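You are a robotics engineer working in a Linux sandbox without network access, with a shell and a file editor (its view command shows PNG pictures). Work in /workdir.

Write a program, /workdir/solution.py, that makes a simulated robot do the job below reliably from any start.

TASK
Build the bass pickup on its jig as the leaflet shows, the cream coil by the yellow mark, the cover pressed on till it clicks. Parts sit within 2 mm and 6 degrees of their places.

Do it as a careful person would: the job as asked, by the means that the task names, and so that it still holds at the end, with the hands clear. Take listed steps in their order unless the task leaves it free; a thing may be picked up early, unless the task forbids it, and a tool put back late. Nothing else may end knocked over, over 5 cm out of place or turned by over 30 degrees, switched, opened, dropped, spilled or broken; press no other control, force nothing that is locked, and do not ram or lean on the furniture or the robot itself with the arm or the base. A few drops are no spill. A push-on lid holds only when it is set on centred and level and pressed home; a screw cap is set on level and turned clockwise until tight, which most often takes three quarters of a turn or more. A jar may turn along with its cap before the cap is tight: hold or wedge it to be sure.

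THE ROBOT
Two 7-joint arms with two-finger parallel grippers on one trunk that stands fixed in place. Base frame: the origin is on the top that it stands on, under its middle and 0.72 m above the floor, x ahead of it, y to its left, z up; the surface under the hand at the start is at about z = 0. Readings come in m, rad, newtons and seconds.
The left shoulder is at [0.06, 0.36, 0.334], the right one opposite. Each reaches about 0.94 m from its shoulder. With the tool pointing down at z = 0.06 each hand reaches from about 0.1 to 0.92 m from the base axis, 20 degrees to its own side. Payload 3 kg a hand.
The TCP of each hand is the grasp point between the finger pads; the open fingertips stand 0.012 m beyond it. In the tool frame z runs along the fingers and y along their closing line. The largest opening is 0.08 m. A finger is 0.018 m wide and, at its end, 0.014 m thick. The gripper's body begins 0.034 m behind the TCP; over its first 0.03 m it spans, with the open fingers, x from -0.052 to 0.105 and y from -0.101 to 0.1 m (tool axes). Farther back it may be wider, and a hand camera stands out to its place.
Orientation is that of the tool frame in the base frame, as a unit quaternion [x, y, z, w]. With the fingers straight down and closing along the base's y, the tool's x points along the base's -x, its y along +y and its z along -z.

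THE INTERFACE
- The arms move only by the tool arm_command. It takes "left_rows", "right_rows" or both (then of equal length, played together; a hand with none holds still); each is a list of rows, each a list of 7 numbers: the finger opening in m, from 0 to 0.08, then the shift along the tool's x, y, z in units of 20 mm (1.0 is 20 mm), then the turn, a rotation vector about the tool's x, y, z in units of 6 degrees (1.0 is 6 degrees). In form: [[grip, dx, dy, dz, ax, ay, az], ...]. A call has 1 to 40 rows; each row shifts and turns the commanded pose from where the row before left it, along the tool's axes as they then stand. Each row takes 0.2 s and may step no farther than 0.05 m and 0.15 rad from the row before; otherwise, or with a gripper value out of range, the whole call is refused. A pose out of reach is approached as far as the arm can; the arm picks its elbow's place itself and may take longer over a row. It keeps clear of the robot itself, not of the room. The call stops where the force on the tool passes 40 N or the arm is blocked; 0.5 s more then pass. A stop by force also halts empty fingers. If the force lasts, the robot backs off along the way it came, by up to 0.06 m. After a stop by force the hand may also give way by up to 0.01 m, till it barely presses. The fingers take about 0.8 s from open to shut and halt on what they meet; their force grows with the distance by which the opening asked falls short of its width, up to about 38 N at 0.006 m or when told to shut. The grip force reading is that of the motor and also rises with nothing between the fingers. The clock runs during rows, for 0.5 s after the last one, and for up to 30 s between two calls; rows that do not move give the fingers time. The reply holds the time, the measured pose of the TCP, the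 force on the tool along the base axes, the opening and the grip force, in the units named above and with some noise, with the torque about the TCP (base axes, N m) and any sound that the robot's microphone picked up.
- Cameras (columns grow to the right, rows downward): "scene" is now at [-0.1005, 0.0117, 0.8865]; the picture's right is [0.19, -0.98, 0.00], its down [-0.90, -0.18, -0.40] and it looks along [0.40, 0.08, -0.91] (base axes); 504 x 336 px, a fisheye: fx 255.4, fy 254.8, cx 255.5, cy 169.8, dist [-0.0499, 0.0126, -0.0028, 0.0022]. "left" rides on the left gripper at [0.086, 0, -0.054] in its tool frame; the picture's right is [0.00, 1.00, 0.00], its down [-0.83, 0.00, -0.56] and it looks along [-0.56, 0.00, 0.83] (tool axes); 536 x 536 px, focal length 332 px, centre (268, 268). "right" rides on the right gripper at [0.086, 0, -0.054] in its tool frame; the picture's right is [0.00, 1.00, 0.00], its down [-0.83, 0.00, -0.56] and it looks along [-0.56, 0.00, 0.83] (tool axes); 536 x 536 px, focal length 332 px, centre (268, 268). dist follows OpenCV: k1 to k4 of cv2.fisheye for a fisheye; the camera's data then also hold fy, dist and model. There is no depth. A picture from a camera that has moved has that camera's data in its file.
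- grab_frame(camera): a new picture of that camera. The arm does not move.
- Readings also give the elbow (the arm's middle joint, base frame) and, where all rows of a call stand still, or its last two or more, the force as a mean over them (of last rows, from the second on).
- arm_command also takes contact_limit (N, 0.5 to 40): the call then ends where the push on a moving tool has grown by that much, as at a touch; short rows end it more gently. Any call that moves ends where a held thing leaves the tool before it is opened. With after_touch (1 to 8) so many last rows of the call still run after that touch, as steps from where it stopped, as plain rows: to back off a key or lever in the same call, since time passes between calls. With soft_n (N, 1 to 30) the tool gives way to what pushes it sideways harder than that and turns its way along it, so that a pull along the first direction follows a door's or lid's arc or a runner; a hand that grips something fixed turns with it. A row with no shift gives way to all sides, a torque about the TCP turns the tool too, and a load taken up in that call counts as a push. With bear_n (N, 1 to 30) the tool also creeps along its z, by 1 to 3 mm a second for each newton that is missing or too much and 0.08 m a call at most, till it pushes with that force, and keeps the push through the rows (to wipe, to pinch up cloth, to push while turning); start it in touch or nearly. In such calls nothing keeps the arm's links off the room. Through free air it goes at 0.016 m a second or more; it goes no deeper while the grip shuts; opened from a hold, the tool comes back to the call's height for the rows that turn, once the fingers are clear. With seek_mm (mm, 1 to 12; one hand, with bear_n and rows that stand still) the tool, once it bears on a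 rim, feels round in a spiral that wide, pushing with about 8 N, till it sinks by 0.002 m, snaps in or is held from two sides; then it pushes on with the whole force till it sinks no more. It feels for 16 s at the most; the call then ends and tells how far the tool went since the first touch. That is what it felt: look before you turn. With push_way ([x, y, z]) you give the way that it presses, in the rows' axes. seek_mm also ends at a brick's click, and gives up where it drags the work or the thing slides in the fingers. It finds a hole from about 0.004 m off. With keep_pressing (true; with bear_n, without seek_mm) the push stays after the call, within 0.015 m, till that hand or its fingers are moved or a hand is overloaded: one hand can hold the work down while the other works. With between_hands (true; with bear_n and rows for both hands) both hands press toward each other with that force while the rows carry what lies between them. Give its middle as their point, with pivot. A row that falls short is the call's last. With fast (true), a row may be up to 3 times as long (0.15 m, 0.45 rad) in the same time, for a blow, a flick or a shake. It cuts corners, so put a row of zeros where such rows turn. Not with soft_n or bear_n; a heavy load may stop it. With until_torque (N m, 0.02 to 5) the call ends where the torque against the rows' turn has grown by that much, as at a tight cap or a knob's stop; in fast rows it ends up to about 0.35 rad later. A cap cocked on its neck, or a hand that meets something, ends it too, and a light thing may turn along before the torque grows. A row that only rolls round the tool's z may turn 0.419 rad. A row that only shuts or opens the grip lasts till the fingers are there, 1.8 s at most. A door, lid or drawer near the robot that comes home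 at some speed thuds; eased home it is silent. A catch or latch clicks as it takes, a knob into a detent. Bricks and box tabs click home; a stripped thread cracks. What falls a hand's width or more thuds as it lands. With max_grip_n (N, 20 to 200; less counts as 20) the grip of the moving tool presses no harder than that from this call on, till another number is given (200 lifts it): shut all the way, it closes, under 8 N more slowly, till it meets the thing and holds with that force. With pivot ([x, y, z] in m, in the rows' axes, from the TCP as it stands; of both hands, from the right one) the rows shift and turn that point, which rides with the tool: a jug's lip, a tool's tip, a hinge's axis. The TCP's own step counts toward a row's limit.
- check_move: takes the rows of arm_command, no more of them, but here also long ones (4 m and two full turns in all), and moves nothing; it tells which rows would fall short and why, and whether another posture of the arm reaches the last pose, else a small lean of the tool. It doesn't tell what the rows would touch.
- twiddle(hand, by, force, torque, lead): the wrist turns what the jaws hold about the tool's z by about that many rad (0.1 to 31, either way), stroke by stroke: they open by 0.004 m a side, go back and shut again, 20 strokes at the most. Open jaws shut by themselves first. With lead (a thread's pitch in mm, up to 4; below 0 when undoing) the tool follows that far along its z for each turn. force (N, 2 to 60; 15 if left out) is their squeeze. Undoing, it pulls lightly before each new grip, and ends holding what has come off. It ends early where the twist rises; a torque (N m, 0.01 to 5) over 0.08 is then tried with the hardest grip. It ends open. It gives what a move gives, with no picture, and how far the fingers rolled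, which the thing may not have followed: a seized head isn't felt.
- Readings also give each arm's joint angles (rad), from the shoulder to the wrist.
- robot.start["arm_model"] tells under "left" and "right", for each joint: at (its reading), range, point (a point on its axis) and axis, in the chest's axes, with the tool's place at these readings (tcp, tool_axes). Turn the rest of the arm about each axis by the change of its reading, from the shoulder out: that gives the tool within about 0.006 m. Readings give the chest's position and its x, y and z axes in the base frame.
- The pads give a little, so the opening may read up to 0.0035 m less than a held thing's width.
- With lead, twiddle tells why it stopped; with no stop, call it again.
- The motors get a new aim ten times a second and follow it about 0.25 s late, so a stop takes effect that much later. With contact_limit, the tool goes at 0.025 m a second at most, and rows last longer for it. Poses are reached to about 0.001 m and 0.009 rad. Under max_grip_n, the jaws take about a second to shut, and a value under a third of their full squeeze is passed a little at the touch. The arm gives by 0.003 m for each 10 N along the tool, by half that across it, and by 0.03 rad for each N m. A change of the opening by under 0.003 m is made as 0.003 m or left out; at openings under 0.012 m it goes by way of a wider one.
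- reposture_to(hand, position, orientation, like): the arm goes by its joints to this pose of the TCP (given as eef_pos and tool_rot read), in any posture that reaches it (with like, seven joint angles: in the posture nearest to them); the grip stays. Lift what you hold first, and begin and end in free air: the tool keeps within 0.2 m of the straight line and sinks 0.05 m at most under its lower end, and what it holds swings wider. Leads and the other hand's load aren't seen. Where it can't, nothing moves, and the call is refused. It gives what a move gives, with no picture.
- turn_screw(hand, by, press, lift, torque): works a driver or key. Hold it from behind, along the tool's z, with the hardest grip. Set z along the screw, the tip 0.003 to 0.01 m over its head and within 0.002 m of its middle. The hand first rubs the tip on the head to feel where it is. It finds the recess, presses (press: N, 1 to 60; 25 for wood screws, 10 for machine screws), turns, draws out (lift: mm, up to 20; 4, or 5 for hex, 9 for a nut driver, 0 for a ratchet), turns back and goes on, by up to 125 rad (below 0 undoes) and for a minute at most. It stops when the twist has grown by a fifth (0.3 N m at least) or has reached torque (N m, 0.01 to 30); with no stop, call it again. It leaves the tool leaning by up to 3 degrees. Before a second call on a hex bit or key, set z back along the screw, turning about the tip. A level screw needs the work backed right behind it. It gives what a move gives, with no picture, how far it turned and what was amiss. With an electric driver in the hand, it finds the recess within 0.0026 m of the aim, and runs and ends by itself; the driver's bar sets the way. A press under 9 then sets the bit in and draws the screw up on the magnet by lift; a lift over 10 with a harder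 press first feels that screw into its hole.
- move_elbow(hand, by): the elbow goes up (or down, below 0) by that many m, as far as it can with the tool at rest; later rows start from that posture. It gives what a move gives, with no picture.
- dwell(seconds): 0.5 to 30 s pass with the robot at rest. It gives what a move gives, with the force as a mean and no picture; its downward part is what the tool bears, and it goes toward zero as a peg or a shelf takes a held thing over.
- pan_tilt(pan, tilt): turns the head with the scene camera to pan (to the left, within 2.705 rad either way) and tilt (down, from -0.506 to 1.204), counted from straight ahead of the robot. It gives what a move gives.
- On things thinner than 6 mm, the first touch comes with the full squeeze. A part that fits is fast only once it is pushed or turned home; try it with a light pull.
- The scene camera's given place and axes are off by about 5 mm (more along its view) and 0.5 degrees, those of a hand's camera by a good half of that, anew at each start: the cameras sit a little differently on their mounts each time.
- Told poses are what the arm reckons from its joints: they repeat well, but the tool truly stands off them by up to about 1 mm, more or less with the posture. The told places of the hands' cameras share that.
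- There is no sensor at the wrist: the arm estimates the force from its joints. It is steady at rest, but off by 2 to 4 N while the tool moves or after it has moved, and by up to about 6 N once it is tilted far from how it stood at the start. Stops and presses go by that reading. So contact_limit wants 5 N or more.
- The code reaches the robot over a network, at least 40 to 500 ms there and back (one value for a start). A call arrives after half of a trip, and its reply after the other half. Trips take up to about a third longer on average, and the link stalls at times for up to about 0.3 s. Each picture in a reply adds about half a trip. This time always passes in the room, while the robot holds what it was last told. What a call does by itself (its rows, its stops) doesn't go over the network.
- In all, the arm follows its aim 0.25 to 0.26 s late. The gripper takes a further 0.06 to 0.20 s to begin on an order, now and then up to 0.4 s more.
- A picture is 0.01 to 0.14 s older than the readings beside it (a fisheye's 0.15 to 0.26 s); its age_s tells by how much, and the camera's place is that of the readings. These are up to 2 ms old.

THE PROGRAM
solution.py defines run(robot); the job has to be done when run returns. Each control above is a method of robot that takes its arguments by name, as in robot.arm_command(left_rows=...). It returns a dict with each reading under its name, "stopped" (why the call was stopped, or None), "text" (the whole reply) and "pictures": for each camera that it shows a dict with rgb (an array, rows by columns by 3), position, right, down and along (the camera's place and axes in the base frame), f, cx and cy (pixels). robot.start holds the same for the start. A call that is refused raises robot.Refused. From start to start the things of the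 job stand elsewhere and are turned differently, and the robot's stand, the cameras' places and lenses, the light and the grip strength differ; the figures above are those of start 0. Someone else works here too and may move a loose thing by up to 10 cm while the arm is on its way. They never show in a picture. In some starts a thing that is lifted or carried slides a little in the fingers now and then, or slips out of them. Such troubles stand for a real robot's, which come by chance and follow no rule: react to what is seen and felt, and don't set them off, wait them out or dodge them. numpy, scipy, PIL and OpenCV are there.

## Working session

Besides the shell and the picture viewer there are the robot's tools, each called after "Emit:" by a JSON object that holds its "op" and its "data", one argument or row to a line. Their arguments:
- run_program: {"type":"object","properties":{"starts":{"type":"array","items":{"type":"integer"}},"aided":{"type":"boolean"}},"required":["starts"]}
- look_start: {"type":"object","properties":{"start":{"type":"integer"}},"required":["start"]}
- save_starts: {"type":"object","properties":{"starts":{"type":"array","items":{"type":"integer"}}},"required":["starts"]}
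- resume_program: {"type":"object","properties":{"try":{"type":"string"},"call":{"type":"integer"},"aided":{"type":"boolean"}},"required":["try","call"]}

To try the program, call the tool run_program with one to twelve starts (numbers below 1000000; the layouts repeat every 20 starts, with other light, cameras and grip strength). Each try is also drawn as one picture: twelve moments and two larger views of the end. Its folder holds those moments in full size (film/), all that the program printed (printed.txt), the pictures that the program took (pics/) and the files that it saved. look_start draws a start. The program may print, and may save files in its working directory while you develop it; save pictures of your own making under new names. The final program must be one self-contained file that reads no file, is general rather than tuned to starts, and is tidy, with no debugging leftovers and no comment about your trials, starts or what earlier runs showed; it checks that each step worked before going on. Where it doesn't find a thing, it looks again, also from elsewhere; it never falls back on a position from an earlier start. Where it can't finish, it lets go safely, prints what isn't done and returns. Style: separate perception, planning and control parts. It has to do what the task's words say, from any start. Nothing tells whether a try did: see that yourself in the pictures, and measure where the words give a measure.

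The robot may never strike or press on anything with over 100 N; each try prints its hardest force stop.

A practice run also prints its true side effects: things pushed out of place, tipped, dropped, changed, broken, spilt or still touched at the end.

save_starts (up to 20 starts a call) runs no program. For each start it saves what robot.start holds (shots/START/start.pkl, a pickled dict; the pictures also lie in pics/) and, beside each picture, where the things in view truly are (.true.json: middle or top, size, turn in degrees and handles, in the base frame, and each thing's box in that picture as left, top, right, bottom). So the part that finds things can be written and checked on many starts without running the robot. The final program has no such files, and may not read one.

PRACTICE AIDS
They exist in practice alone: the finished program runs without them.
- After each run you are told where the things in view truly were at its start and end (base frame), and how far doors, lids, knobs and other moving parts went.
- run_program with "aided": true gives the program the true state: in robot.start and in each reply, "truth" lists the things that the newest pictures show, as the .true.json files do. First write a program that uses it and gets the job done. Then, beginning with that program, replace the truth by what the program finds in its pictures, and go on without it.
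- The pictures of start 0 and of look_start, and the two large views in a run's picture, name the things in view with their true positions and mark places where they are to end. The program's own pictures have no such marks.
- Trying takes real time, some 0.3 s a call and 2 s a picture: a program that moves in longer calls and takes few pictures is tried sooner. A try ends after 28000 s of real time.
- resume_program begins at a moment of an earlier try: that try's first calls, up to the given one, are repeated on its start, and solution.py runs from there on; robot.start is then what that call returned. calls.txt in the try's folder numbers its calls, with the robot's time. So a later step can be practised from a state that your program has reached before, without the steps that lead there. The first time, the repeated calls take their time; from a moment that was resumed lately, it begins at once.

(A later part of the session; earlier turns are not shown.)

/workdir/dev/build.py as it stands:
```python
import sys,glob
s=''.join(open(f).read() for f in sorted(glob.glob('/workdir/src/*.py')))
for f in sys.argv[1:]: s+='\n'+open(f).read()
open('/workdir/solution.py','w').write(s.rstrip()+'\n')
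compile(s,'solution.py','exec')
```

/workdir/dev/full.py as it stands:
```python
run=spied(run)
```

Emit:
{"op": "run_program", "data": {
  "starts": [20,21,22,25,26,27,29,34,36,37,38,39],
  "aided": false
}}

```text
start 20: the program ran to its end; ended at 712 s after 499 calls; force stops 0; side effects: none; picture: runs/030_start20/film.png
truly, at the start (base frame, m): pickup base plate middle [0.268, 0.338, 0.02], turned -87.0 degrees; ferrite bar middle [0.273, 0.224, 0.019], turned -87.0 degrees; cream coil middle [0.364, 0.311, 0.015], turned -9.0 degrees; red coil middle [0.394, 0.196, 0.015], turned -106.0 degrees; gold pole piece middle [0.353, -0.108, 0.011], turned -53.0 degrees; pickup cover middle [0.306, -0.258, 0.019], turned 121.0 degrees; boom microphone middle [0.48, -0.12, 0.287], turned 90.0 degrees; pedal leaflet middle [0.604, 0.03, 0.133], turned -90.0 degrees; pickup jig middle [0.29, 0.07, 0.027], turned -90.0 degrees; pole board middle [0.27, -0.165, 0.008], turned -90.0 degrees; coil board middle [0.311, 0.285, 0.008], turned -87.0 degrees; pickup leaflet middle [0.604, 0.455, 0.133], turned -90.0 degrees
truly, at the end (base frame, m): cream coil middle [0.278, 0.07, 0.035], turned -90.0 degrees; silver pole piece middle [0.278, 0.08, 0.033], turned 34.0 degrees; silver pole piece middle [0.278, 0.099, 0.033], turned -81.0 degrees; silver pole piece middle [0.278, 0.061, 0.033], turned 49.0 degrees; silver pole piece middle [0.278, 0.041, 0.033], turned -83.0 degrees; red coil middle [0.302, 0.07, 0.035], turned -90.0 degrees; gold pole piece middle [0.302, 0.06, 0.033], turned -178.0 degrees; gold pole piece middle [0.302, 0.098, 0.033], turned -53.0 degrees; gold pole piece middle [0.303, 0.079, 0.033], turned -80.0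 degrees; gold pole piece middle [0.303, 0.042, 0.033], turned 119.0 degrees; pickup cover middle [0.291, 0.069, 0.032], turned 90.0 degrees; pickup jig middle [0.29, 0.07, 0.027], turned -90.0 degrees; coil board middle [0.311, 0.285, 0.008], turned -87.0 degrees; pole board middle [0.27, -0.165, 0.008], turned -90.0 degrees; boom microphone middle [0.48, -0.12, 0.287], turned 90.0 degrees; pedal leaflet middle [0.604, 0.03, 0.133], turned -90.0 degrees
#499 The pickup is built.

start 21: the program ran to its end; ended at 1046 s after 618 calls; force stops 0; side effects: none; picture: runs/030_start21/film.png
truly, at the start (base frame, m): pickup base plate middle [0.265, 0.275, 0.02], turned -90.0 degrees; ferrite bar middle [0.265, 0.16, 0.019], turned -90.0 degrees; cream coil middle [0.398, 0.288, 0.013], turned 123.0 degrees; silver pole piece middle [0.348, -0.214, 0.005], turned -91.0 degrees; silver pole piece middle [0.342, -0.29, 0.011], turned 2.0 degrees; red coil middle [0.328, 0.243, 0.015], turned 97.0 degrees; gold pole piece middle [0.308, -0.296, 0.019], turned -67.0 degrees; pickup cover middle [0.27, -0.347, 0.019], turned 0.0 degrees; boom microphone middle [0.48, -0.22, 0.287], turned 90.0 degrees; pedal leaflet middle [0.604, -0.07, 0.133], turned -90.0 degrees; pickup jig middle [0.29, -0.03, 0.027], turned -90.0 degrees; pole board middle [0.27, -0.265, 0.008], turned -90.0 degrees; coil board middle [0.305, 0.22, 0.008], turned -90.0 degrees; pickup leaflet middle [0.604, 0.355, 0.133], turned -90.0 degrees
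truly, at the end (base frame, m): cream coil middle [0.278, -0.03, 0.035], turned 90.0 degrees; silver pole piece middle [0.278, -0.058, 0.033], turned 63.0 degrees; silver pole piece middle [0.278, -0.021, 0.033], turned 27.0 degrees; silver pole piece middle [0.278, -0.002, 0.033], turned -90.0 degrees; silver pole piece middle [0.278, -0.04, 0.033], turned 102.0 degrees; red coil middle [0.302, -0.03, 0.035], turned 90.0 degrees; gold pole piece middle [0.302, -0.059, 0.033], turned -137.0 degrees; gold pole piece middle [0.302, -0.04, 0.033], turned -40.0 degrees; gold pole piece middle [0.302, -0.02, 0.033], turned 109.0 degrees; gold pole piece middle [0.302, -0.002, 0.033], turned -68.0 degrees; pickup cover middle [0.29, -0.03, 0.032], turned 90.0 degrees; pickup jig middle [0.29, -0.03, 0.027], turned -90.0 degrees; pole board middle [0.27, -0.265, 0.008], turned -90.0 degrees; boom microphone middle [0.48, -0.22, 0.287], turned 90.0 degrees; coil board middle [0.305, 0.22, 0.008], turned -90.0 degrees; pedal leaflet middle [0.604, -0.07, 0.133], turned -90.0 degrees
#195 Setback: the cream coil is not where it was.
#618 The pickup is built.

start 22: the program ran to its end; ended at 875 s after 604 calls; force stops 0; side effects: none; picture: runs/030_start22/film.png
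truly, at the start (base frame, m): pickup base plate middle [0.276, 0.375, 0.02], turned -91.0 degrees; ferrite bar middle [0.273, 0.26, 0.019], turned -91.0 degrees; cream coil middle [0.371, 0.303, 0.015], turned -10.0 degrees; red coil middle [0.373, 0.201, 0.015], turned -29.0 degrees; pickup cover middle [0.287, -0.254, 0.019], turned -175.0 degrees; pedal leaflet middle [0.604, 0.03, 0.133], turned -90.0 degrees; boom microphone middle [0.48, -0.12, 0.287], turned 90.0 degrees; pickup jig middle [0.29, 0.07, 0.027], turned -90.0 degrees; coil board middle [0.314, 0.319, 0.008], turned -91.0 degrees; pole board middle [0.276, -0.159, 0.008], turned -90.0 degrees; pickup leaflet middle [0.604, 0.455, 0.133], turned -90.0 degrees
truly, at the end (base frame, m): cream coil middle [0.278, 0.072, 0.035], turned -90.0 degrees; silver pole piece middle [0.278, 0.1, 0.033], turned -153.0 degrees; silver pole piece middle [0.278, 0.081, 0.033], turned -152.0 degrees; silver pole piece middle [0.278, 0.062, 0.033], turned 147.0 degrees; silver pole piece middle [0.278, 0.043, 0.033], turned -45.0 degrees; red coil middle [0.302, 0.071, 0.035], turned -91.0 degrees; gold pole piece middle [0.302, 0.043, 0.033], turned 46.0 degrees; gold pole piece middle [0.302, 0.062, 0.033], turned -118.0 degrees; gold pole piece middle [0.302, 0.081, 0.033], turned 26.0 degrees; gold pole piece middle [0.303, 0.1, 0.033], turned -92.0 degrees; pickup cover middle [0.29, 0.072, 0.032], turned -91.0 degrees; pickup jig middle [0.29, 0.072, 0.027], turned -91.0 degrees; pole board middle [0.276, -0.159, 0.008], turned -90.0 degrees; boom microphone middle [0.48, -0.12, 0.287], turned 90.0 degrees; coil board middle [0.314, 0.319, 0.008], turned -91.0 degrees; pedal leaflet middle [0.604,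 0.03, 0.133], turned -90.0 degrees
#604 The pickup is built.

start 25: the program ran to its end; ended at 809 s after 553 calls; force stops 0; side effects: none; picture: runs/030_start25/film.png
truly, at the start (base frame, m): pickup base plate middle [0.265, 0.375, 0.02], turned -90.0 degrees; ferrite bar middle [0.265, 0.26, 0.019], turned -90.0 degrees; cream coil middle [0.375, 0.32, 0.015], turned 154.0 degrees; silver pole piece middle [0.353, -0.067, 0.011], turned 12.0 degrees; red coil middle [0.379, 0.205, 0.015], turned 114.0 degrees; pickup cover middle [0.209, -0.274, 0.017], turned -157.0 degrees; boom microphone middle [0.48, -0.12, 0.287], turned 90.0 degrees; pedal leaflet middle [0.604, 0.03, 0.133], turned -90.0 degrees; pickup jig middle [0.29, 0.07, 0.027], turned -90.0 degrees; coil board middle [0.305, 0.32, 0.008], turned -90.0 degrees; pickup leaflet middle [0.604, 0.455, 0.133], turned -90.0 degrees; pole board middle [0.27, -0.165, 0.008], turned -90.0 degrees
truly, at the end (base frame, m): cream coil middle [0.278, 0.069, 0.035], turned 90.0 degrees; silver pole piece middle [0.278, 0.098, 0.033], turned 9.0 degrees; silver pole piece middle [0.278, 0.079, 0.033], turned 81.0 degrees; silver pole piece middle [0.278, 0.06, 0.033], turned 27.0 degrees; silver pole piece middle [0.278, 0.041, 0.033], turned -117.0 degrees; red coil middle [0.302, 0.069, 0.035], turned 90.0 degrees; gold pole piece middle [0.302, 0.041, 0.033], turned 80.0 degrees; gold pole piece middle [0.302, 0.06, 0.033], turned 7.0 degrees; gold pole piece middle [0.302, 0.079, 0.033], turned -91.0 degrees; gold pole piece middle [0.303, 0.098, 0.033], turned -153.0 degrees; pickup cover middle [0.29, 0.069, 0.032], turned -90.0 degrees; pickup jig middle [0.29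, 0.07, 0.027], turned -90.0 degrees; pole board middle [0.27, -0.165, 0.008], turned -90.0 degrees; boom microphone middle [0.48, -0.12, 0.287], turned 90.0 degrees; coil board middle [0.305, 0.32, 0.008], turned -90.0 degrees; pedal leaflet middle [0.604, 0.03, 0.133], turned -90.0 degrees
#553 The pickup is built.

start 26: the program ran to its end; ended at 940 s after 514 calls; force stops 0; side effects: none; picture: runs/030_start26/film.png
truly, at the start (base frame, m): pickup base plate middle [0.265, 0.34, 0.02], turned -85.0 degrees; ferrite bar middle [0.274, 0.225, 0.019], turned -85.0 degrees; cream coil middle [0.404, 0.321, 0.01], turned -85.0 degrees; red coil middle [0.37, 0.236, 0.015], turned -172.0 degrees; pickup cover middle [0.291, -0.258, 0.019], turned -93.0 degrees; boom microphone middle [0.48, -0.12, 0.287], turned 90.0 degrees; pedal leaflet middle [0.604, 0.03, 0.133], turned -90.0 degrees; pickup jig middle [0.29, 0.07, 0.027], turned -90.0 degrees; coil board middle [0.309, 0.288, 0.008], turned -85.0 degrees; pickup leaflet middle [0.596, 0.457, 0.133], turned -91.0 degrees; pole board middle [0.27, -0.165, 0.008], turned -90.0 degrees
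truly, at the end (base frame, m): cream coil middle [0.278, 0.07, 0.035], turned -90.0 degrees; silver pole piece middle [0.277, 0.061, 0.033], turned -137.0 degrees; silver pole piece middle [0.277, 0.08, 0.033], turned -44.0 degrees; silver pole piece middle [0.277, 0.042, 0.033], turned -45.0 degrees; silver pole piece middle [0.277, 0.099, 0.033], turned -90.0 degrees; red coil middle [0.302, 0.071, 0.035], turned -90.0 degrees; gold pole piece middle [0.302, 0.042, 0.033], turned 120.0 degrees; gold pole piece middle [0.302, 0.062, 0.033], turned -82.0 degrees; gold pole piece middle [0.302, 0.08, 0.033], turned -173.0 degrees; gold pole piece middle [0.302, 0.099, 0.033], turned 142.0 degrees; pickup cover middle [0.29, 0.071, 0.032], turned -90.0 degrees; pickup jig middle [0.29, 0.07, 0.027], turned -90.0 degrees; coil board middle [0.309, 0.288, 0.008], turned -85.0 degrees; pole board middle [0.27, -0.165, 0.008], turned -90.0 degrees; boom microphone middle [0.48, -0.12, 0.287], turned 90.0 degrees; pedal leaflet middle [0.604, 0.03, 0.133], turned -90.0 degrees
#514 The pickup is built.

start 27: the program ran to its end; ended at 770 s after 505 calls; force stops 0; side effects: none; picture: runs/030_start27/film.png
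truly, at the start (base frame, m): pickup base plate middle [0.265, 0.375, 0.02], turned -90.0 degrees; ferrite bar middle [0.265, 0.26, 0.019], turned -90.0 degrees; cream coil middle [0.35, 0.378, 0.015], turned -90.0 degrees; silver pole piece middle [0.357, -0.061, 0.005], turned -71.0 degrees; red coil middle [0.376, 0.18, 0.007], turned -171.0 degrees; pickup cover middle [0.244, -0.254, 0.019], turned -141.0 degrees; pedal leaflet middle [0.604, 0.03, 0.133], turned -90.0 degrees; boom microphone middle [0.48, -0.12, 0.287], turned 90.0 degrees; pickup jig middle [0.29, 0.07, 0.027], turned -90.0 degrees; coil board middle [0.305, 0.32, 0.008], turned -90.0 degrees; pickup leaflet middle [0.604, 0.455, 0.133], turned -90.0 degrees; pole board middle [0.27, -0.165, 0.008], turned -90.0 degrees
truly, at the end (base frame, m): cream coil middle [0.278, 0.069, 0.035], turned -90.0 degrees; silver pole piece middle [0.278, 0.041, 0.033], turned -27.0 degrees; silver pole piece middle [0.278, 0.06, 0.033], turned 171.0 degrees; silver pole piece middle [0.278, 0.079, 0.033], turned 28.0 degrees; silver pole piece middle [0.278, 0.098, 0.033], turned -90.0 degrees; red coil middle [0.302, 0.07, 0.035], turned -90.0 degrees; gold pole piece middle [0.302, 0.06, 0.033], turned -146.0 degrees; gold pole piece middle [0.302, 0.098, 0.033], turned 174.0 degrees; gold pole piece middle [0.302, 0.08, 0.033], turned 44.0 degrees; gold pole piece middle [0.302, 0.041, 0.033], turned -63.0 degrees; pickup cover middle [0.29, 0.07, 0.032], turned -90.0 degrees; pickup jig middle [0.29, 0.07, 0.027], turned -90.0 degrees; pole board middle [0.27, -0.165, 0.008], turned -90.0 degrees; boom microphone middle [0.48, -0.12, 0.287], turned 90.0 degrees; coil board middle [0.305, 0.32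, 0.008], turned -90.0 degrees; pedal leaflet middle [0.604, 0.03, 0.133], turned -90.0 degrees
#505 The pickup is built.

start 29: the program ran to its end; ended at 778 s after 530 calls; force stops 0; side effects: none; picture: runs/030_start29/film.png
truly, at the start (base frame, m): pickup base plate middle [0.265, 0.352, 0.02], turned -84.0 degrees; ferrite bar middle [0.278, 0.238, 0.019], turned -84.0 degrees; cream coil middle [0.384, 0.357, 0.015], turned -39.0 degrees; red coil middle [0.396, 0.235, 0.015], turned 110.0 degrees; pickup cover middle [0.212, -0.263, 0.018], turned 52.0 degrees; boom microphone middle [0.48, -0.12, 0.287], turned 90.0 degrees; pedal leaflet middle [0.604, 0.03, 0.133], turned -90.0 degrees; pickup jig middle [0.29, 0.07, 0.027], turned -90.0 degrees; coil board middle [0.311, 0.302, 0.008], turned -84.0 degrees; pole board middle [0.264, -0.157, 0.008], turned -90.0 degrees; pickup leaflet middle [0.604, 0.455, 0.133], turned -90.0 degrees
truly, at the end (base frame, m): cream coil middle [0.278, 0.07, 0.035], turned -90.0 degrees; silver pole piece middle [0.278, 0.079, 0.033], turned 6.0 degrees; silver pole piece middle [0.278, 0.041, 0.033], turned 137.0 degrees; silver pole piece middle [0.278, 0.06, 0.033], turned -65.0 degrees; silver pole piece middle [0.278, 0.098, 0.033], turned 81.0 degrees; red coil middle [0.302, 0.07, 0.035], turned 90.0 degrees; gold pole piece middle [0.302, 0.08, 0.033], turned -9.0 degrees; gold pole piece middle [0.302, 0.098, 0.033], turned -170.0 degrees; gold pole piece middle [0.303, 0.06, 0.033], turned 143.0 degrees; gold pole piece middle [0.302, 0.041, 0.033], turned -89.0 degrees; pickup cover middle [0.29, 0.07, 0.032], turned 90.0 degrees; pickup jig middle [0.29, 0.07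, 0.027], turned -90.0 degrees; pole board middle [0.264, -0.157, 0.008], turned -90.0 degrees; coil board middle [0.311, 0.302, 0.008], turned -84.0 degrees; boom microphone middle [0.48, -0.12, 0.287], turned 90.0 degrees; pedal leaflet middle [0.604, 0.03, 0.133], turned -90.0 degrees
#530 The pickup is built.

start 34: the program ran to its end; ended at 1074 s after 684 calls; force stops 1, the hardest at 40 N; side effects: none; picture: runs/030_start34/film.png
truly, at the start (base frame, m): pickup base plate middle [0.265, 0.375, 0.02], turned -90.0 degrees; ferrite bar middle [0.265, 0.26, 0.019], turned -90.0 degrees; cream coil middle [0.402, 0.309, 0.011], turned -85.0 degrees; red coil middle [0.331, 0.176, 0.007], turned -172.0 degrees; pickup cover middle [0.317, -0.262, 0.017], turned 70.0 degrees; boom microphone middle [0.48, -0.12, 0.287], turned 90.0 degrees; pedal leaflet middle [0.604, 0.03, 0.133], turned -90.0 degrees; pickup jig middle [0.29, 0.07, 0.027], turned -90.0 degrees; coil board middle [0.305, 0.32, 0.008], turned -90.0 degrees; pickup leaflet middle [0.604, 0.455, 0.133], turned -90.0 degrees
truly, at the end (base frame, m): cream coil middle [0.278, 0.071, 0.035], turned -90.0 degrees; silver pole piece middle [0.278, 0.042, 0.033], turned -115.0 degrees; silver pole piece middle [0.278, 0.099, 0.033], turned -134.0 degrees; silver pole piece middle [0.278, 0.08, 0.033], turned 27.0 degrees; silver pole piece middle [0.278, 0.061, 0.033], turned -114.0 degrees; red coil middle [0.302, 0.07, 0.035], turned -90.0 degrees; gold pole piece middle [0.302, 0.098, 0.033], turned -7.0 degrees; gold pole piece middle [0.302, 0.061, 0.033], turned -130.0 degrees; gold pole piece middle [0.302, 0.079, 0.033], turned 46.0 degrees; gold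 pole piece middle [0.302, 0.041, 0.033], turned 55.0 degrees; pickup cover middle [0.29, 0.07, 0.032], turned 90.0 degrees; pickup jig middle [0.29, 0.07, 0.027], turned -90.0 degrees; pole board middle [0.27, -0.165, 0.008], turned -90.0 degrees; boom microphone middle [0.48, -0.12, 0.287], turned 90.0 degrees; coil board middle [0.305, 0.32, 0.008], turned -90.0 degrees; pedal leaflet middle [0.604, 0.03, 0.133], turned -90.0 degrees
#169 Setback: the cream coil needs another grasp.
#257 Setback: the red coil is not where it was.
#684 The pickup is built.

start 36: the program ran to its end; ended at 831 s after 582 calls; force stops 0; side effects: none; picture: runs/030_start36/film.png
truly, at the start (base frame, m): pickup base plate middle [0.232, 0.325, 0.02], turned -86.0 degrees; ferrite bar middle [0.241, 0.211, 0.019], turned -86.0 degrees; cream coil middle [0.317, 0.335, 0.015], turned -86.0 degrees; red coil middle [0.347, 0.142, 0.012], turned 43.0 degrees; gold pole piece middle [0.292, -0.172, 0.011], turned 76.0 degrees; gold pole piece middle [0.292, -0.215, 0.011], turned 125.0 degrees; pickup cover middle [0.22, -0.297, 0.019], turned 0.0 degrees; boom microphone middle [0.43, -0.17, 0.287], turned 90.0 degrees; pedal leaflet middle [0.554, -0.02, 0.133], turned -90.0 degrees; pickup jig middle [0.24, 0.02, 0.027], turned -90.0 degrees; pole board middle [0.22, -0.215, 0.008], turned -90.0 degrees; coil board middle [0.277, 0.273, 0.008], turned -86.0 degrees
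truly, at the end (base frame, m): cream coil middle [0.228, 0.019, 0.035], turned -90.0 degrees; silver pole piece middle [0.228, 0.01, 0.033], turned -106.0 degrees; silver pole piece middle [0.228, 0.029, 0.033], turned -18.0 degrees; silver pole piece middle [0.228, -0.009, 0.033], turned -99.0 degrees; silver pole piece middle [0.227, 0.048, 0.033], turned 94.0 degrees; red coil middle [0.252, 0.019, 0.035], turned 90.0 degrees; gold pole piece middle [0.252, 0.029, 0.033], turned 82.0 degrees; gold pole piece middle [0.252, 0.048, 0.033], turned 125.0 degrees; gold pole piece middle [0.252, -0.009, 0.033], turned 98.0 degrees; gold pole piece middle [0.252, 0.01, 0.033], turned -90.0 degrees; pickup cover middle [0.24, 0.02, 0.032], turned 91.0 degrees; pickup jig middle [0.24, 0.02, 0.027], turned -90.0 degrees; pole board middle [0.22, -0.215, 0.008], turned -90.0 degrees; boom microphone middle [0.43, -0.17, 0.287], turned 90.0 degrees; coil board middle [0.277, 0.273, 0.008], turned -86.0 degrees; pedal leaflet middle [0.554, -0.02, 0.133], turned -90.0 degrees
#582 The pickup is built.

start 37: the program ran to its end; ended at 878 s after 616 calls; force stops 0; side effects: none; picture: runs/030_start37/film.png
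truly, at the start (base frame, m): pickup base plate middle [0.252, 0.302, 0.02], turned -75.0 degrees; ferrite bar middle [0.281, 0.19, 0.019], turned -75.0 degrees; cream coil middle [0.352, 0.307, 0.015], turned 12.0 degrees; silver pole piece middle [0.355, -0.145, 0.011], turned 136.0 degrees; silver pole piece middle [0.312, -0.214, 0.019], turned 135.0 degrees; red coil middle [0.396, 0.242, 0.015], turned 67.0 degrees; gold pole piece middle [0.358, -0.173, 0.011], turned 80.0 degrees; gold pole piece middle [0.324, -0.1, 0.019], turned -155.0 degrees; pickup cover middle [0.225, -0.304, 0.019], turned 120.0 degrees; boom microphone middle [0.48, -0.17, 0.287], turned 90.0 degrees; pedal leaflet middle [0.604, -0.02, 0.133], turned -90.0 degrees; pickup jig middle [0.29, 0.02, 0.027], turned -90.0 degrees; pole board middle [0.27, -0.215, 0.008], turned -90.0 degrees; coil board middle [0.305, 0.259, 0.008], turned -75.0 degrees; pickup leaflet middle [0.604, 0.405, 0.133], turned -90.0 degrees
truly, at the end (base frame, m): cream coil middle [0.278, 0.02, 0.035], turned 90.0 degrees; silver pole piece middle [0.278, 0.048, 0.033], turned 135.0 degrees; silver pole piece middle [0.278, -0.008, 0.033], turned 155.0 degrees; silver pole piece middle [0.278, 0.029, 0.033], turned -173.0 degrees; silver pole piece middle [0.278, 0.01, 0.033], turned 135.0 degrees; red coil middle [0.301, 0.02, 0.035], turned 90.0 degrees; gold pole piece middle [0.302, 0.01, 0.033], turned 81.0 degrees; gold pole piece middle [0.302, 0.048, 0.033], turned -153.0 degrees; gold pole piece middle [0.302, 0.029, 0.033], turned -88.0 degrees; gold pole piece middle [0.302, -0.009, 0.033], turned 63.0 degrees; pickup cover middle [0.29, 0.02, 0.032], turned 90.0 degrees; pickup jig middle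 [0.29, 0.02, 0.027], turned -90.0 degrees; pole board middle [0.27, -0.215, 0.008], turned -90.0 degrees; coil board middle [0.305, 0.259, 0.008], turned -75.0 degrees; boom microphone middle [0.48, -0.17, 0.287], turned 90.0 degrees; pedal leaflet middle [0.604, -0.02, 0.133], turned -90.0 degrees
#616 The pickup is built.

start 38: the program ran to its end; ended at 833 s after 508 calls; force stops 0; side effects: none; picture: runs/030_start38/film.png
truly, at the start (base frame, m): pickup base plate middle [0.26, 0.254, 0.02], turned -87.0 degrees; ferrite bar middle [0.266, 0.139, 0.019], turned -87.0 degrees; cream coil middle [0.395, 0.261, 0.013], turned 60.0 degrees; silver pole piece middle [0.331, -0.276, 0.019], turned -154.0 degrees; red coil middle [0.354, 0.168, 0.015], turned 11.0 degrees; gold pole piece middle [0.363, -0.216, 0.011], turned -12.0 degrees; gold pole piece middle [0.364, -0.285, 0.011], turned -18.0 degrees; gold pole piece middle [0.293, -0.239, 0.019], turned -90.0 degrees; gold pole piece middle [0.316, -0.227, 0.019], turned -26.0 degrees; pickup cover middle [0.27, -0.347, 0.019], turned 0.0 degrees; boom microphone middle [0.48, -0.22, 0.287], turned 90.0 degrees; pedal leaflet middle [0.604, -0.07, 0.133], turned -90.0 degrees; pickup jig middle [0.29, -0.03, 0.027], turned -90.0 degrees; pole board middle [0.27, -0.265, 0.008], turned -90.0 degrees; coil board middle [0.303, 0.201, 0.008], turned -87.0 degrees; pickup leaflet middle [0.604, 0.355, 0.133], turned -90.0 degrees
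truly, at the end (base frame, m): cream coil middle [0.278, -0.03, 0.035], turned 90.0 degrees; silver pole piece middle [0.278, -0.002, 0.033], turned -63.0 degrees; silver pole piece middle [0.278, -0.021, 0.033], turned 171.0 degrees; silver pole piece middle [0.278, -0.059, 0.033], turned 81.0 degrees; silver pole piece middle [0.278, -0.039, 0.033], turned 135.0 degrees; red coil middle [0.302, -0.03, 0.035], turned 90.0 degrees; gold pole piece middle [0.302, -0.02, 0.033], turned -11.0 degrees; gold pole piece middle [0.302, -0.001, 0.033], turned -6.0 degrees; gold pole piece middle [0.302, -0.039, 0.033], turned -60.0 degrees; gold pole piece middle [0.303, -0.058, 0.033], turned -26.0 degrees; pickup cover middle [0.29, -0.03, 0.032], turned 90.0 degrees; pickup jig middle [0.29, -0.03, 0.027], turned -90.0 degrees; pole board middle [0.27, -0.265, 0.008], turned -90.0 degrees; coil board middle [0.303, 0.201, 0.008], turned -87.0 degrees; boom microphone middle [0.48, -0.22, 0.287], turned 90.0 degrees; pedal leaflet middle [0.604, -0.07, 0.133], turned -90.0 degrees
#329 Setback: the silver pole piece is not where it was.
#508 The pickup is built.

start 39: the program ran to its end; ended at 103 s after 79 calls; force stops 0; side effects: none; picture: runs/030_start39/film.png
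truly, at the start (base frame, m): pickup base plate middle [0.264, 0.361, 0.02], turned -93.0 degrees; ferrite bar middle [0.259, 0.246, 0.019], turned -93.0 degrees; cream coil middle [0.349, 0.36, 0.015], turned -93.0 degrees; red coil middle [0.392, 0.224, 0.012], turned -83.0 degrees; pickup cover middle [0.205, -0.237, 0.019], turned -28.0 degrees; boom microphone middle [0.48, -0.12, 0.287], turned 90.0 degrees; pedal leaflet middle [0.604, 0.03, 0.133], turned -90.0 degrees; pickup jig middle [0.29, 0.07, 0.027], turned -90.0 degrees; coil board middle [0.302, 0.304, 0.008], turned -93.0 degrees; pole board middle [0.27, -0.165, 0.008], turned -90.0 degrees; pickup leaflet middle [0.604, 0.455, 0.133], turned -90.0 degrees
truly, at the end (base frame, m): pickup base plate middle [0.264, 0.361, 0.02], turned -93.0 degrees; ferrite bar middle [0.259, 0.246, 0.019], turned -93.0 degrees; cream coil middle [0.349, 0.36, 0.015], turned -93.0 degrees; silver pole piece middle [0.223, -0.096, 0.019], turned 168.0 degrees; silver pole piece middle [0.339, -0.144, 0.011], turned 157.0 degrees; silver pole piece middle [0.2, -0.154, 0.011], turned -160.0 degrees; silver pole piece middle [0.315, -0.215, 0.019], turned -21.0 degrees; gold pole piece middle [0.217, -0.046, 0.019], turned 10.0 degrees; gold pole piece middle [0.363, -0.104, 0.011], turned 179.0 degrees; gold pole piece middle [0.247, -0.139, 0.019], turned 112.0 degrees; gold pole piece middle [0.304, -0.245, 0.019], turned 145.0 degrees; pickup cover middle [0.205, -0.237, 0.019], turned -28.0 degrees; pickup jig middle [0.29, 0.07, 0.027], turned -90.0 degrees; pole board middle [0.27, -0.165, 0.008], turned -90.0 degrees; boom microphone middle [0.48, -0.12, 0.287], turned 90.0 degrees; coil board middle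 [0.302, 0.304, 0.008], turned -93.0 degrees
#78 Stopped: the jig could not be measured.
#79 Not done: base plate, ferrite bar, cream coil, red coil, silver pole piece, silver pole piece, silver pole piece, silver pole piece, gold pole piece, gold pole piece, gold pole piece, gold pole piece, cover.
```

```bash
cd /workdir && ls && ls runs | tail -15 && cat dev/b.sh && wc -l src/*.py
```

```text
data
dev
pics
runs
shots
solution.py
src
start0
truth.py
027_start17
028_start11
029_start13
030_start20
030_start21
030_start22
030_start25
030_start26
030_start27
030_start29
030_start34
030_start36
030_start37
030_start38
030_start39
#!/bin/sh
cd /workdir && python dev/build.py dev/spy.py dev/hooks.py ${1:-dev/full.py}
  132 src/a_geometry.py
  154 src/b_parts.py
  218 src/c_vision.py
  355 src/d_finding.py
   64 src/e_kinematics.py
  375 src/f_planning.py
   97 src/g_control.py
  498 src/h_task.py
 1893 total
```

```bash
cd /workdir && cat src/h_task.py
```

```text
# ======================================================================== control: the job

PARKED = np.array([0.44, -0.2, -1.45, 2.5, 0.0, 0.4, 0.0])
ALOFT = 0.17
ATTEMPTS = 10


class Job:
    """Builds the pickup. One arm works at a time while the other stays parked beside the table."""

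    def __init__(self, robot):
        self.robot = robot
        self.left, self.right = Arm(robot, "left"), Arm(robot, "right")
        self.arm = self.left
        self.bench = Bench([self.left.kinematics.shoulder, self.right.kinematics.shoulder])
        self.jig_seen_by = {}
        self.grasp = None

    @property
    def other(self):
        return self.right if self.arm is self.left else self.left

    # ---------------------------------------------------------------- getting about

    @property
    def cruise(self):
        """The height at which the hand, with what it may hold, passes over all things."""
        tops = [corners_of(part_box)[:, 2].max() for part_box in boxes_of(self.bench.things())]
        return max(CRUISE, max(tops) + 0.04)

    def rise(self):
        arm, climb = self.arm, self.cruise - self.arm.aim[2, 3]
        if climb > 0.006:
            clear = [raised(arm.aim, min(climb, 0.03) * share) for share in (1 / 3, 1)]
            arm.move(*clear, hover(self.bench, arm.kinematics, clear[-1], self.cruise), stride=0.021)

    def untwist(self):
        """Unwinds the shoulder, which turns of the hand can wind up, where there is room for that."""
        arm, here = self.arm, self.arm.aim
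        for high in (at_least(here, ALOFT), at_least(here, ALOFT + 0.07)):
            plain = arm.kinematics.posture(high)
            if plain is None or abs(arm.joints[2]) < abs(plain[2]) + 0.9:
                return
            if room_to_swing(self.bench, arm.kinematics, arm.joints, plain, arm.held):
                with contextlib.suppress(self.robot.Refused):
                    arm.reposture(high, plain)
                    arm.move(here)
                return

    def reach(self, goal, *onward):
        """Goes to a pose by a way over the things, provided that the onward poses are in reach from there."""
        arm = self.arm
        self.rise()
        self.untwist()
        for route in routes(self.bench, arm.kinematics, arm.aim, at_least(goal, self.cruise)):
            if arm.can_follow([*route, goal, *onward]):
                *legs, last = (route[first:first + 20] for first in range(0, len(route), 20))
                for leg in (*legs, [*last, last[-1], goal]):
                    arm.move(*leg)
                    self.untwist()
                return True
        return False

    def go(self, goal):
        if not self.reach(goal):
            raise Setback(f"the {self.arm.side} arm found no way")

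    @staticmethod
    def gateway(arm):
        """Two poses on an arm's way in from the side."""
        inward = arm.kinematics.inward
        return tool_down([0.385, -0.36 * inward, 0.12], 0), tool_down([0.29, -0.125 * inward, 0.12], 50 * inward)

    def park(self, arm):
        arm.reposture(arm.kinematics.forward(PARKED)[0], PARKED)
        arm.parked = True

    def straighten(self):
        """Brings the arm into its plain posture over the middle of the table, where it has room for that."""
        inward = self.arm.kinematics.inward
        middle = tool_down([*HUB + [-0.02, 0.03 * inward], ALOFT], 70 * inward)
        self.go(middle)
        self.arm.reposture(middle)

    def leave(self, arm):
        for pose in reversed(self.gateway(arm)):
            arm.reposture(pose)
        self.park(arm)

    def enter(self, arm):
        for pose in self.gateway(arm):
            arm.reposture(pose)
        arm.parked = False

    def use(self, arm):
        """Makes an arm the working one."""
        if arm is not self.arm:
            self.straighten()
            self.leave(self.arm)
            self.arm = arm
            if arm.parked:
                self.enter(arm)
        own = self.jig_seen_by.get(arm)
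        if own is not None and mismatch(own, self.bench.jig.pose) < 3 * MM:
            self.bench.jig.pose = own
        else:
            self.measure_jig()

    # ---------------------------------------------------------------- looking

    def look_at_jig(self, view=None):
        """A view without the parts that hide the jig."""
        view, held = view or self.arm.look(), self.arm.held
        hiding = self.bench.fitted + ([Thing(held.part, view.tool @ held.pose)] if held else [])
        return view.without([part_box for thing in hiding for part_box in thing.boxes])

    def look_over(self, middle, half):
        """Takes views of an area until it is well covered."""
        arm, views = self.arm, []
        if not arm.held:
            arm.opening = WIDE_OPEN
        while len(views) < 6 and any(map(self.reach, itertools.islice(
                viewpoints(self.bench, arm.kinematics, arm.camera.mount, middle, half, views), 12))):
            views.append(arm.look())
            yield views[-1]

    def find_jig(self, place):
        for middle in (place, *tiles_around(place)):
            for view in itertools.chain([self.arm.look()], self.look_over(middle, TILE)):
                jig = find_part([view], JIG, middle, TILE, [], [])
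                if jig:
                    return jig
        raise Setback("the jig is nowhere to be seen")

    def measure_jig(self):
        """Measures the jig from several sides. The first time, that also calibrates the hand's camera."""
        arm, bench, camera = self.arm, self.bench, self.arm.camera
        sides = [(-50, 8), (0, 18), (0, 0)] if camera.calibrated else [(-90, 0), (0, 18), (90, 0), (0, 0)]
        for _ in range(4):
            views = [self.look_at_jig() for side in sides if self.reach(facing_jig(bench, arm.kinematics, *side))]
            if len(views) < 2:
                raise Setback(f"the jig is out of the {arm.side} arm's reach")
            if camera.calibrated:
                pose = match(views, JIG, bench.jig.pose, LEVEL_SLACK).pose
            else:
                pose = calibrate(camera, views, JIG.edges, shift(z=-bench.jig.pose[2, 3]) @ bench.jig.pose, leeway(5, 5, 0.3, 0, 0, 3))
            if min(agreement([view], JIG.edges, pose) for view in views) > 0.3:
                if not camera.calibrated:
                    camera.grey, camera.calibrated = tint_at(views, carry(pose, JIG_GREY)), True
                self.jig_seen_by[arm] = bench.jig.pose = pose
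                return
            if not camera.calibrated:
                camera.correction = np.eye(4)
            bench.jig = self.find_jig(bench.jig.place)
        raise Setback("the jig could not be measured")

    def jig_in_place(self, view):
        """Whether a view shows the jig where it is believed to be. A slight creep is followed."""
        believed = self.bench.jig.pose
        seen = match([self.look_at_jig(view)], JIG, believed, leeway(1, 1, 0, 0, 0, 0.7))
        if seen.score < 0.2 or mismatch(believed, seen.pose) > 1.3 * MM:
            return False
        self.jig_seen_by[self.arm] = self.bench.jig.pose = believed @ nudge(0.3 * step_of(inverse(believed) @ seen.pose))
        return True

    def survey(self, middle, half=TILE):
        """Takes stock of an area, with a closer look at doubtful finds."""
        if abs(middle[1]) > 0.1:
            self.use(self.right if middle[1] > 0 else self.left)
        self.bench.take_stock(list(self.look_over(middle, half)), middle, half)
        for thing in self.bench.doubtful(margin=0.12):
            self.bench.take_stock(list(self.look_over(thing.place, SPOT)), thing.place, SPOT)
        for thing in self.bench.doubtful(margin=-0.05):
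            self.bench.loose.remove(thing)

    def locate(self, part):
        """The loose things of a kind; those on the jig, if any are in the way there.
        If none is known, it looks where one was last and then farther afield."""
        bench = self.bench
        place = bench.last_seen.get(part, bench.jig.place)
        for middle, half in [(place, NEARBY), *((middle, TILE) for middle in tiles_around(place))]:
            if not bench.of(part):
                self.survey(middle, half)
        if not bench.of(part):
            raise Impasse(f"no {part.name} is to be seen anywhere")
        return [thing for thing in bench.of(part) if np.linalg.norm(thing.place - bench.jig.place) < 0.06] or bench.of(part)

    # ---------------------------------------------------------------- taking and passing

    def approach(self, things, step, aside=False):
        """Brings the arm that has the best grasp over one of the things, and gives that grasp or None."""
        def best_cost(arm):
            best = next(grasps(self.bench, arm.kinematics, things, step, aside), None)
            return best.cost + 2 * (arm is not self.arm) if best else np.inf

        costs = {arm: best_cost(arm) for arm in (self.left, self.right)}
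        for arm in sorted((arm for arm in costs if costs[arm] < np.inf), key=costs.get):
            self.use(arm)
            self.rise()
            for grasp in itertools.islice(grasps(self.bench, arm.kinematics, things, step, aside), 30):
                arm.opening = grasp.opening
                above = hover(self.bench, arm.kinematics, grasp.tool(0.03), max(CRUISE, grasp.tool(0.07)[2, 3]))
                if self.reach(above, *map(grasp.tool, (0.03, 0.015, 0))):
                    return grasp
        return None

    def miss(self, thing, tool, why):
        """Notes a try for a thing that came to nothing, and takes a fresh look at the place."""
        self.bench.misses.append((thing.place, tool))
        self.bench.forget(thing)
        self.rise()
        self.survey(thing.place, NEARBY)
        raise Setback(f"the {thing.part.name} {why}")

    def close_in(self, grasp):
        """Goes down to a thing, with two looks at it on the way."""
        arm, thing, views = self.arm, grasp.thing, []
        for back in (0.03, 0.0):
            views.append(arm.look())
            seen = second_look(views, thing)
            if seen:
                thing.pose = seen.pose
            elif not self.bench.misses_at(thing):
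                self.miss(thing, grasp.tool(), "is not where it was")
            if grasp.clearance(self.bench.obstacles(thing), grasp.opening) < -MM:
                raise Setback(f"the {thing.part.name} needs another grasp")
            if arm.feel(grasp.tool(back), stride=0.005 if back else 0.003) > 2.5 * MM:
                self.miss(thing, grasp.tool(), "has something in the fingers' way")

    def drag(self, grasp):
        """Draws a thing into the open with the fingertips on its top, and gives it as it should lie then."""
        arm, thing = self.arm, grasp.thing
        end = drawn_out(self.bench, arm.kinematics, grasp, self.bench.obstacles(thing))
        if end is None:
            self.miss(thing, grasp.tool(), "has no room to slide")
        arm.follow([arm.aim] * 4 + [end], stride=0.002, bear_n=5.0, push_way=(-arm.aim[2, :3]).tolist())
        arm.aim = arm.pose
        self.bench.forget(thing)
        self.rise()
        return Thing(thing.part, end @ inverse(grasp.tool()) @ thing.pose)

    def take(self, grasp):
        """Grips the thing that is between the fingers and lifts it."""
        arm, thing = self.arm, grasp.thing
        arm.grip(0.0)
        excess = arm.gap - grasp.width
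        if not -3.5 * MM < excess < (1.5 if thing.part in POLES else 6) * MM:
            arm.grip(max(grasp.opening, arm.gap + 4 * MM))
            self.miss(thing, grasp.tool(), "did not come between the fingers")
        if excess > 0.5 * MM:
            grasp.onward = TO_TABLE
        held = inverse(arm.pose) @ thing.pose
        arm.held, self.grasp = Thing(thing.part, held if grasp.onward == TO_TABLE else squared(held)), grasp
        self.bench.forget(thing)
        self.rise()

    def lay_down(self):
        """Puts what the hand holds on a free spot of the table. A part that stands on its side is tipped flat."""
        arm, held = self.arm, self.arm.held
        for spot in itertools.islice(free_spots(self.bench, arm.kinematics, held, self.grasp.pitch), 20):
            if self.reach(raised(spot, 0.045), spot):
                arm.feel(raised(spot, -MM), stride=0.003)
                arm.aim = arm.pose
                laid = Thing(held.part, arm.pose @ held.pose)
                arm.grip(arm.gap + 0.012)
                self.bench.last_seen[held.part] = laid.place
                if laid.on_side:
                    by_its_top = at_height(arm.aim, arm.aim[2, 3] - lowest(arm.aim @ FINGER) + held.part.width - 3 * MM)
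                    arm.move(by_its_top, by_its_top @ shift(y=0.02), stride=0.003)
                self.rise()
                return laid
        raise Setback("there is no free spot on the table")

    def hand_over(self, step):
        """Passes a pole piece that is held across to the other hand, which takes it by its free end."""
        giver, taker = self.arm, self.other
        self.straighten()
        try:
            giver.reposture(tool_down([*HUB, 0.125], 90 * giver.kinematics.inward, -45))
            self.enter(taker)
            pitch = -self.grasp.pitch
            pole = Thing(step.part, giver.pose @ shift(*giver.held.pose[:3, 3]) @ turn("y", pitch - 90) @ turn("z", 180))
            grasp = Grasp(pole, np.eye(4), pinch(0, 0, 2.5 * MM, pitch), pitch, step.part.width, TO_JIG, 0)
            taker.opening, views = 0.024, []
            for back in (0.045, 0.018):
                taker.move(*glide(taker.kinematics, taker.aim, grasp.tool(back)))
                views.append(taker.look())
            pole.pose = match(views, step.part, pole.pose, leeway(1.5, 1.5, 1.5, 0, 0, 0)).pose
            giver.move(giver.aim)
            if taker.feel(grasp.tool(), stride=0.002) > 3 * MM:
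                raise Setback("the hands did not meet")
            taker.grip(0.0)
            if not -3.5 * MM < taker.gap - grasp.width < MM:
                taker.grip(0.024)
                raise Setback("the other hand got no hold")
            giver.grip(0.02)
            taker.held, self.grasp = Thing(step.part, squared(inverse(taker.pose) @ pole.pose)), grasp
        finally:
            self.part_hands(*((giver, taker) if taker.held else (taker, giver)))

    def part_hands(self, leaving, staying):
        """After a meeting of the hands, parks one arm and sets the other one upright."""
        if not leaving.parked:
            leaving.move(leaving.aim @ shift(z=-0.04), stride=0.02)
            leaving.move(*glide(leaving.kinematics, leaving.aim, self.gateway(leaving)[1]))
            self.leave(leaving)
        self.arm = staying
        staying.move(*glide(staying.kinematics, staying.aim, tool_down(staying.aim[:3, 3], heading_of(staying.aim))))
        self.use(staying)

    def make_room(self, things):
        """Approaches the nearest other part, to take it away from things that the hands can't get at."""
        def nearness(other):
            return min(separation(other.boxes, thing.boxes).min() for thing in things)

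        steps = {step.part: step for step in leaflet()}
        neighbours = [other for other in self.bench.of(*steps) if other not in things and nearness(other) < 0.06]
        for other in sorted(neighbours, key=nearness):
            grasp = self.approach([other], steps[other.part], aside=True)
            if grasp:
                return grasp
        return None

    def fetch(self, step):
        """Gets a step's part into the working hand, ready for the jig. It may have to be laid elsewhere first."""
        for _ in range(5):
            things = self.locate(step.part)
            grasp = self.approach(things, step) or self.approach(things, step, aside=True) or self.make_room(things)
            if not grasp:
                self.miss(things[0], self.arm.aim, "lies where the hands can't get at it")
            self.close_in(grasp)
            if grasp.onward == ALONG_TABLE:
                self.survey((self.drag(grasp).place + grasp.thing.place) / 2, SPOT)
                continue
            self.take(grasp)
            if grasp.onward == TO_OTHER_HAND:
                self.hand_over(step)
            if grasp.onward != TO_TABLE:
                return
            self.survey(self.lay_down().place, SPOT)
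        raise Setback(f"the {step.part.name} won't come to hand")

    # ---------------------------------------------------------------- building

    def seat_pose(self, step):
        """The tool pose for letting go, and the pose above it in which the part clears the pins."""
        arm = self.arm
        goal = letting_go(self.bench, arm.kinematics, step, arm.held.pose, self.bench.obstacles())
        if goal is None:
            raise Setback(f"the {step.part.name} can't go on the jig as it is held")
        return goal, raised(goal, PIN_TIPS + 0.01 - lowest(goal @ arm.held.boxes))

    def insert(self, step):
        """Lines the held part up by sight, lowers it by touch and lets it go."""
        arm = self.arm
        for attempt in range(4):
            self.go(self.seat_pose(step)[1])
            view = arm.look()
            arm.held = in_hand(view, arm.held)
            if not self.jig_in_place(view):
                self.measure_jig()
                self.go(self.seat_pose(step)[1])
            goal, above = self.seat_pose(step)
            arm.move(above)
            deepest, highest = goal[2, 3] - 1.2 * MM, goal[2, 3] + (1.2 if step.part is BAR else 2.5) * MM
            arm.feel(at_height(goal, deepest), stride=0.002)
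            if arm.pose[2, 3] > highest and (attempt or step.part in POLES):
                arm.follow([arm.aim] * 3, bear_n=TOUCH, seek_mm=3)
                arm.aim = arm.pose
                arm.feel(at_height(arm.aim, deepest), stride=0.002)
            if arm.pose[2, 3] < highest + 0.2 * MM * attempt:
                astray = (inverse(goal) @ arm.aim)[0, 3] if step.part is BAR else 0.0
                arm.move(at_height(arm.aim @ shift(-astray), arm.pose[2, 3] + 0.7 * MM))
                arm.let_go(step.release, sway=4 * MM if step.part is BAR else 0.0)
                self.rise()
                return
        raise Setback(f"the {step.part.name} won't go down to its seat")

    def inspect(self, step):
        """A step's part as it shows at its seat, posed in the seat's frame, or None."""
        arm, views = self.arm, []
        self.rise()
        arm.opening = WIDE_OPEN
        for side in [(0, 0)] if step.part in POLES else [(0, 0), (-60, 0)]:
            self.go(facing_jig(self.bench, arm.kinematics, *side))
            views.append(arm.look())
        if not self.jig_in_place(views[0]):
            self.measure_jig()
            views = [arm.look()]
        seat = self.bench.jig.pose @ step.seat
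        seen = on_seat(views, step.part, seat)
        if seen and np.linalg.norm(seen.place - seat[:2, 3]) < 3 * MM:
            return Thing(step.part, inverse(seat) @ seen.pose, seen.score)
        return None

    def over_part(self, step, along=0.0):
        """The tool pose with the fingertips on top of a seated part."""
        top = self.bench.jig.pose @ step.seat @ shift(along, 0, step.part.top + FINGERTIP)
        return tool_down(top[:3, 3], heading_of(facing_jig(self.bench, self.arm.kinematics, 0, 0)))

    def seated(self, step, in_doubt):
        """Whether a step's part sits in its place. In doubt, or if it stands proud, it is nudged down and its height is felt."""
        seen = self.inspect(step)
        if seen and not in_doubt and seen.score > 0.45 and -3 * MM < seen.pose[2, 3] < 1.5 * MM and angle(seen.pose, np.eye(4)) < 4:
            return True
        for _ in range(2):
            if not seen:
                break
            top = self.over_part(step, np.copysign(20 * MM, seen.place[0]) if step.part is BAR else -0.1 * step.seat[0, 3])
            self.arm.grip(0.0)
            self.go(raised(top, 0.035))
            self.arm.feel(raised(top, -3 * MM), stride=0.002)
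            down = -2 * MM < self.arm.pose[2, 3] - top[2, 3] < 1.5 * MM
            seen = self.inspect(step)
            if seen and down:
                return True
        return False

    def fit(self, step):
        """Carries out one step of the leaflet, starting over after every setback."""
        released = None
        for attempt in range(ATTEMPTS):
            try:
                if self.arm.held:
                    released = self.lay_down()
                if released:
                    self.bench.last_seen[released.part] = released.place
                    self.survey(released.place, NEARBY)
                    released = None
                if attempt and not self.bench.accounted_for(step) and self.seated(step, in_doubt=True):
                    return
                self.fetch(step)
                self.insert(step)
                released = Thing(step.part, self.bench.jig.pose @ step.seat)
                if self.seated(step, in_doubt=step.part is BAR):
                    return
                raise Setback(f"the {step.part.name} is not on its seat")
            except Setback as setback:
                print(f"Setback: {setback}.")
                if isinstance(setback, Slipped):
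                    released = setback.thing
        raise Impasse(f"the {step.part.name} could not be fitted")

    def press_cover(self, step):
        """Presses on the cover, to both sides of the pole pieces, ever harder until it clicks."""
        arm = self.arm
        for along in (0.0, -0.019, 0.019):
            top = self.over_part(step, along)
            arm.opening = 0.036
            self.go(raised(top, 0.012))
            arm.feel(raised(top, -MM), stride=MM)
            while "snap" not in arm.text and arm.force[2] < 33 and arm.aim[2, 3] > top[2, 3] - 0.014:
                arm.follow([raised(arm.aim, -MM)] * 3)
            if "snap" in arm.text:
                return
        raise Setback("the cover did not click")

    def begin(self):
        """Parks the right arm, finds the jig and takes stock on both sides of it."""
        self.right.move(shift(y=-0.1) @ self.right.aim)
        self.park(self.right)
        self.left.move(shift(-0.08, 0.06) @ self.left.aim)
        self.left.reposture(tool_down([*HUB + [-0.01, 0.05], 0.24], 0, 15))
        self.bench.jig = self.find_jig(HUB)
        self.bench.backdrop = backdrop(self.bench.jig.place)
        self.measure_jig()
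        for side in (-1, 1):
            self.survey(self.bench.jig.place + [0, 0.24 * side])

    def build(self, steps):
        self.begin()
        for step in steps:
            self.fit(step)
            if step.part is COVER:
                self.press_cover(step)
            self.bench.tick_off(step)

    def finish(self):
        """Leaves the hands empty and clear of the work."""
        arm = self.arm
        if arm.held:
            with contextlib.suppress(Setback):
                self.lay_down()
        if arm.held:
            arm.feel(at_height(arm.aim, FINGERTIP), stride=0.003)
            arm.let_go(arm.gap + 0.01)
        arm.move(at_least(arm.aim, ALOFT), stride=0.02)


def run(robot):
    job, steps = Job(robot), leaflet()
    for stage in (lambda: job.build(steps), job.finish):
        try:
            stage()
        except (Setback, Impasse, robot.Refused) as trouble:
            print(f"Stopped: {trouble}.")
    missing = [step.part.name for step in steps if step not in job.bench.done]
    print("Not done: " + ", ".join(missing) + "." if missing else "The pickup is built.")
```

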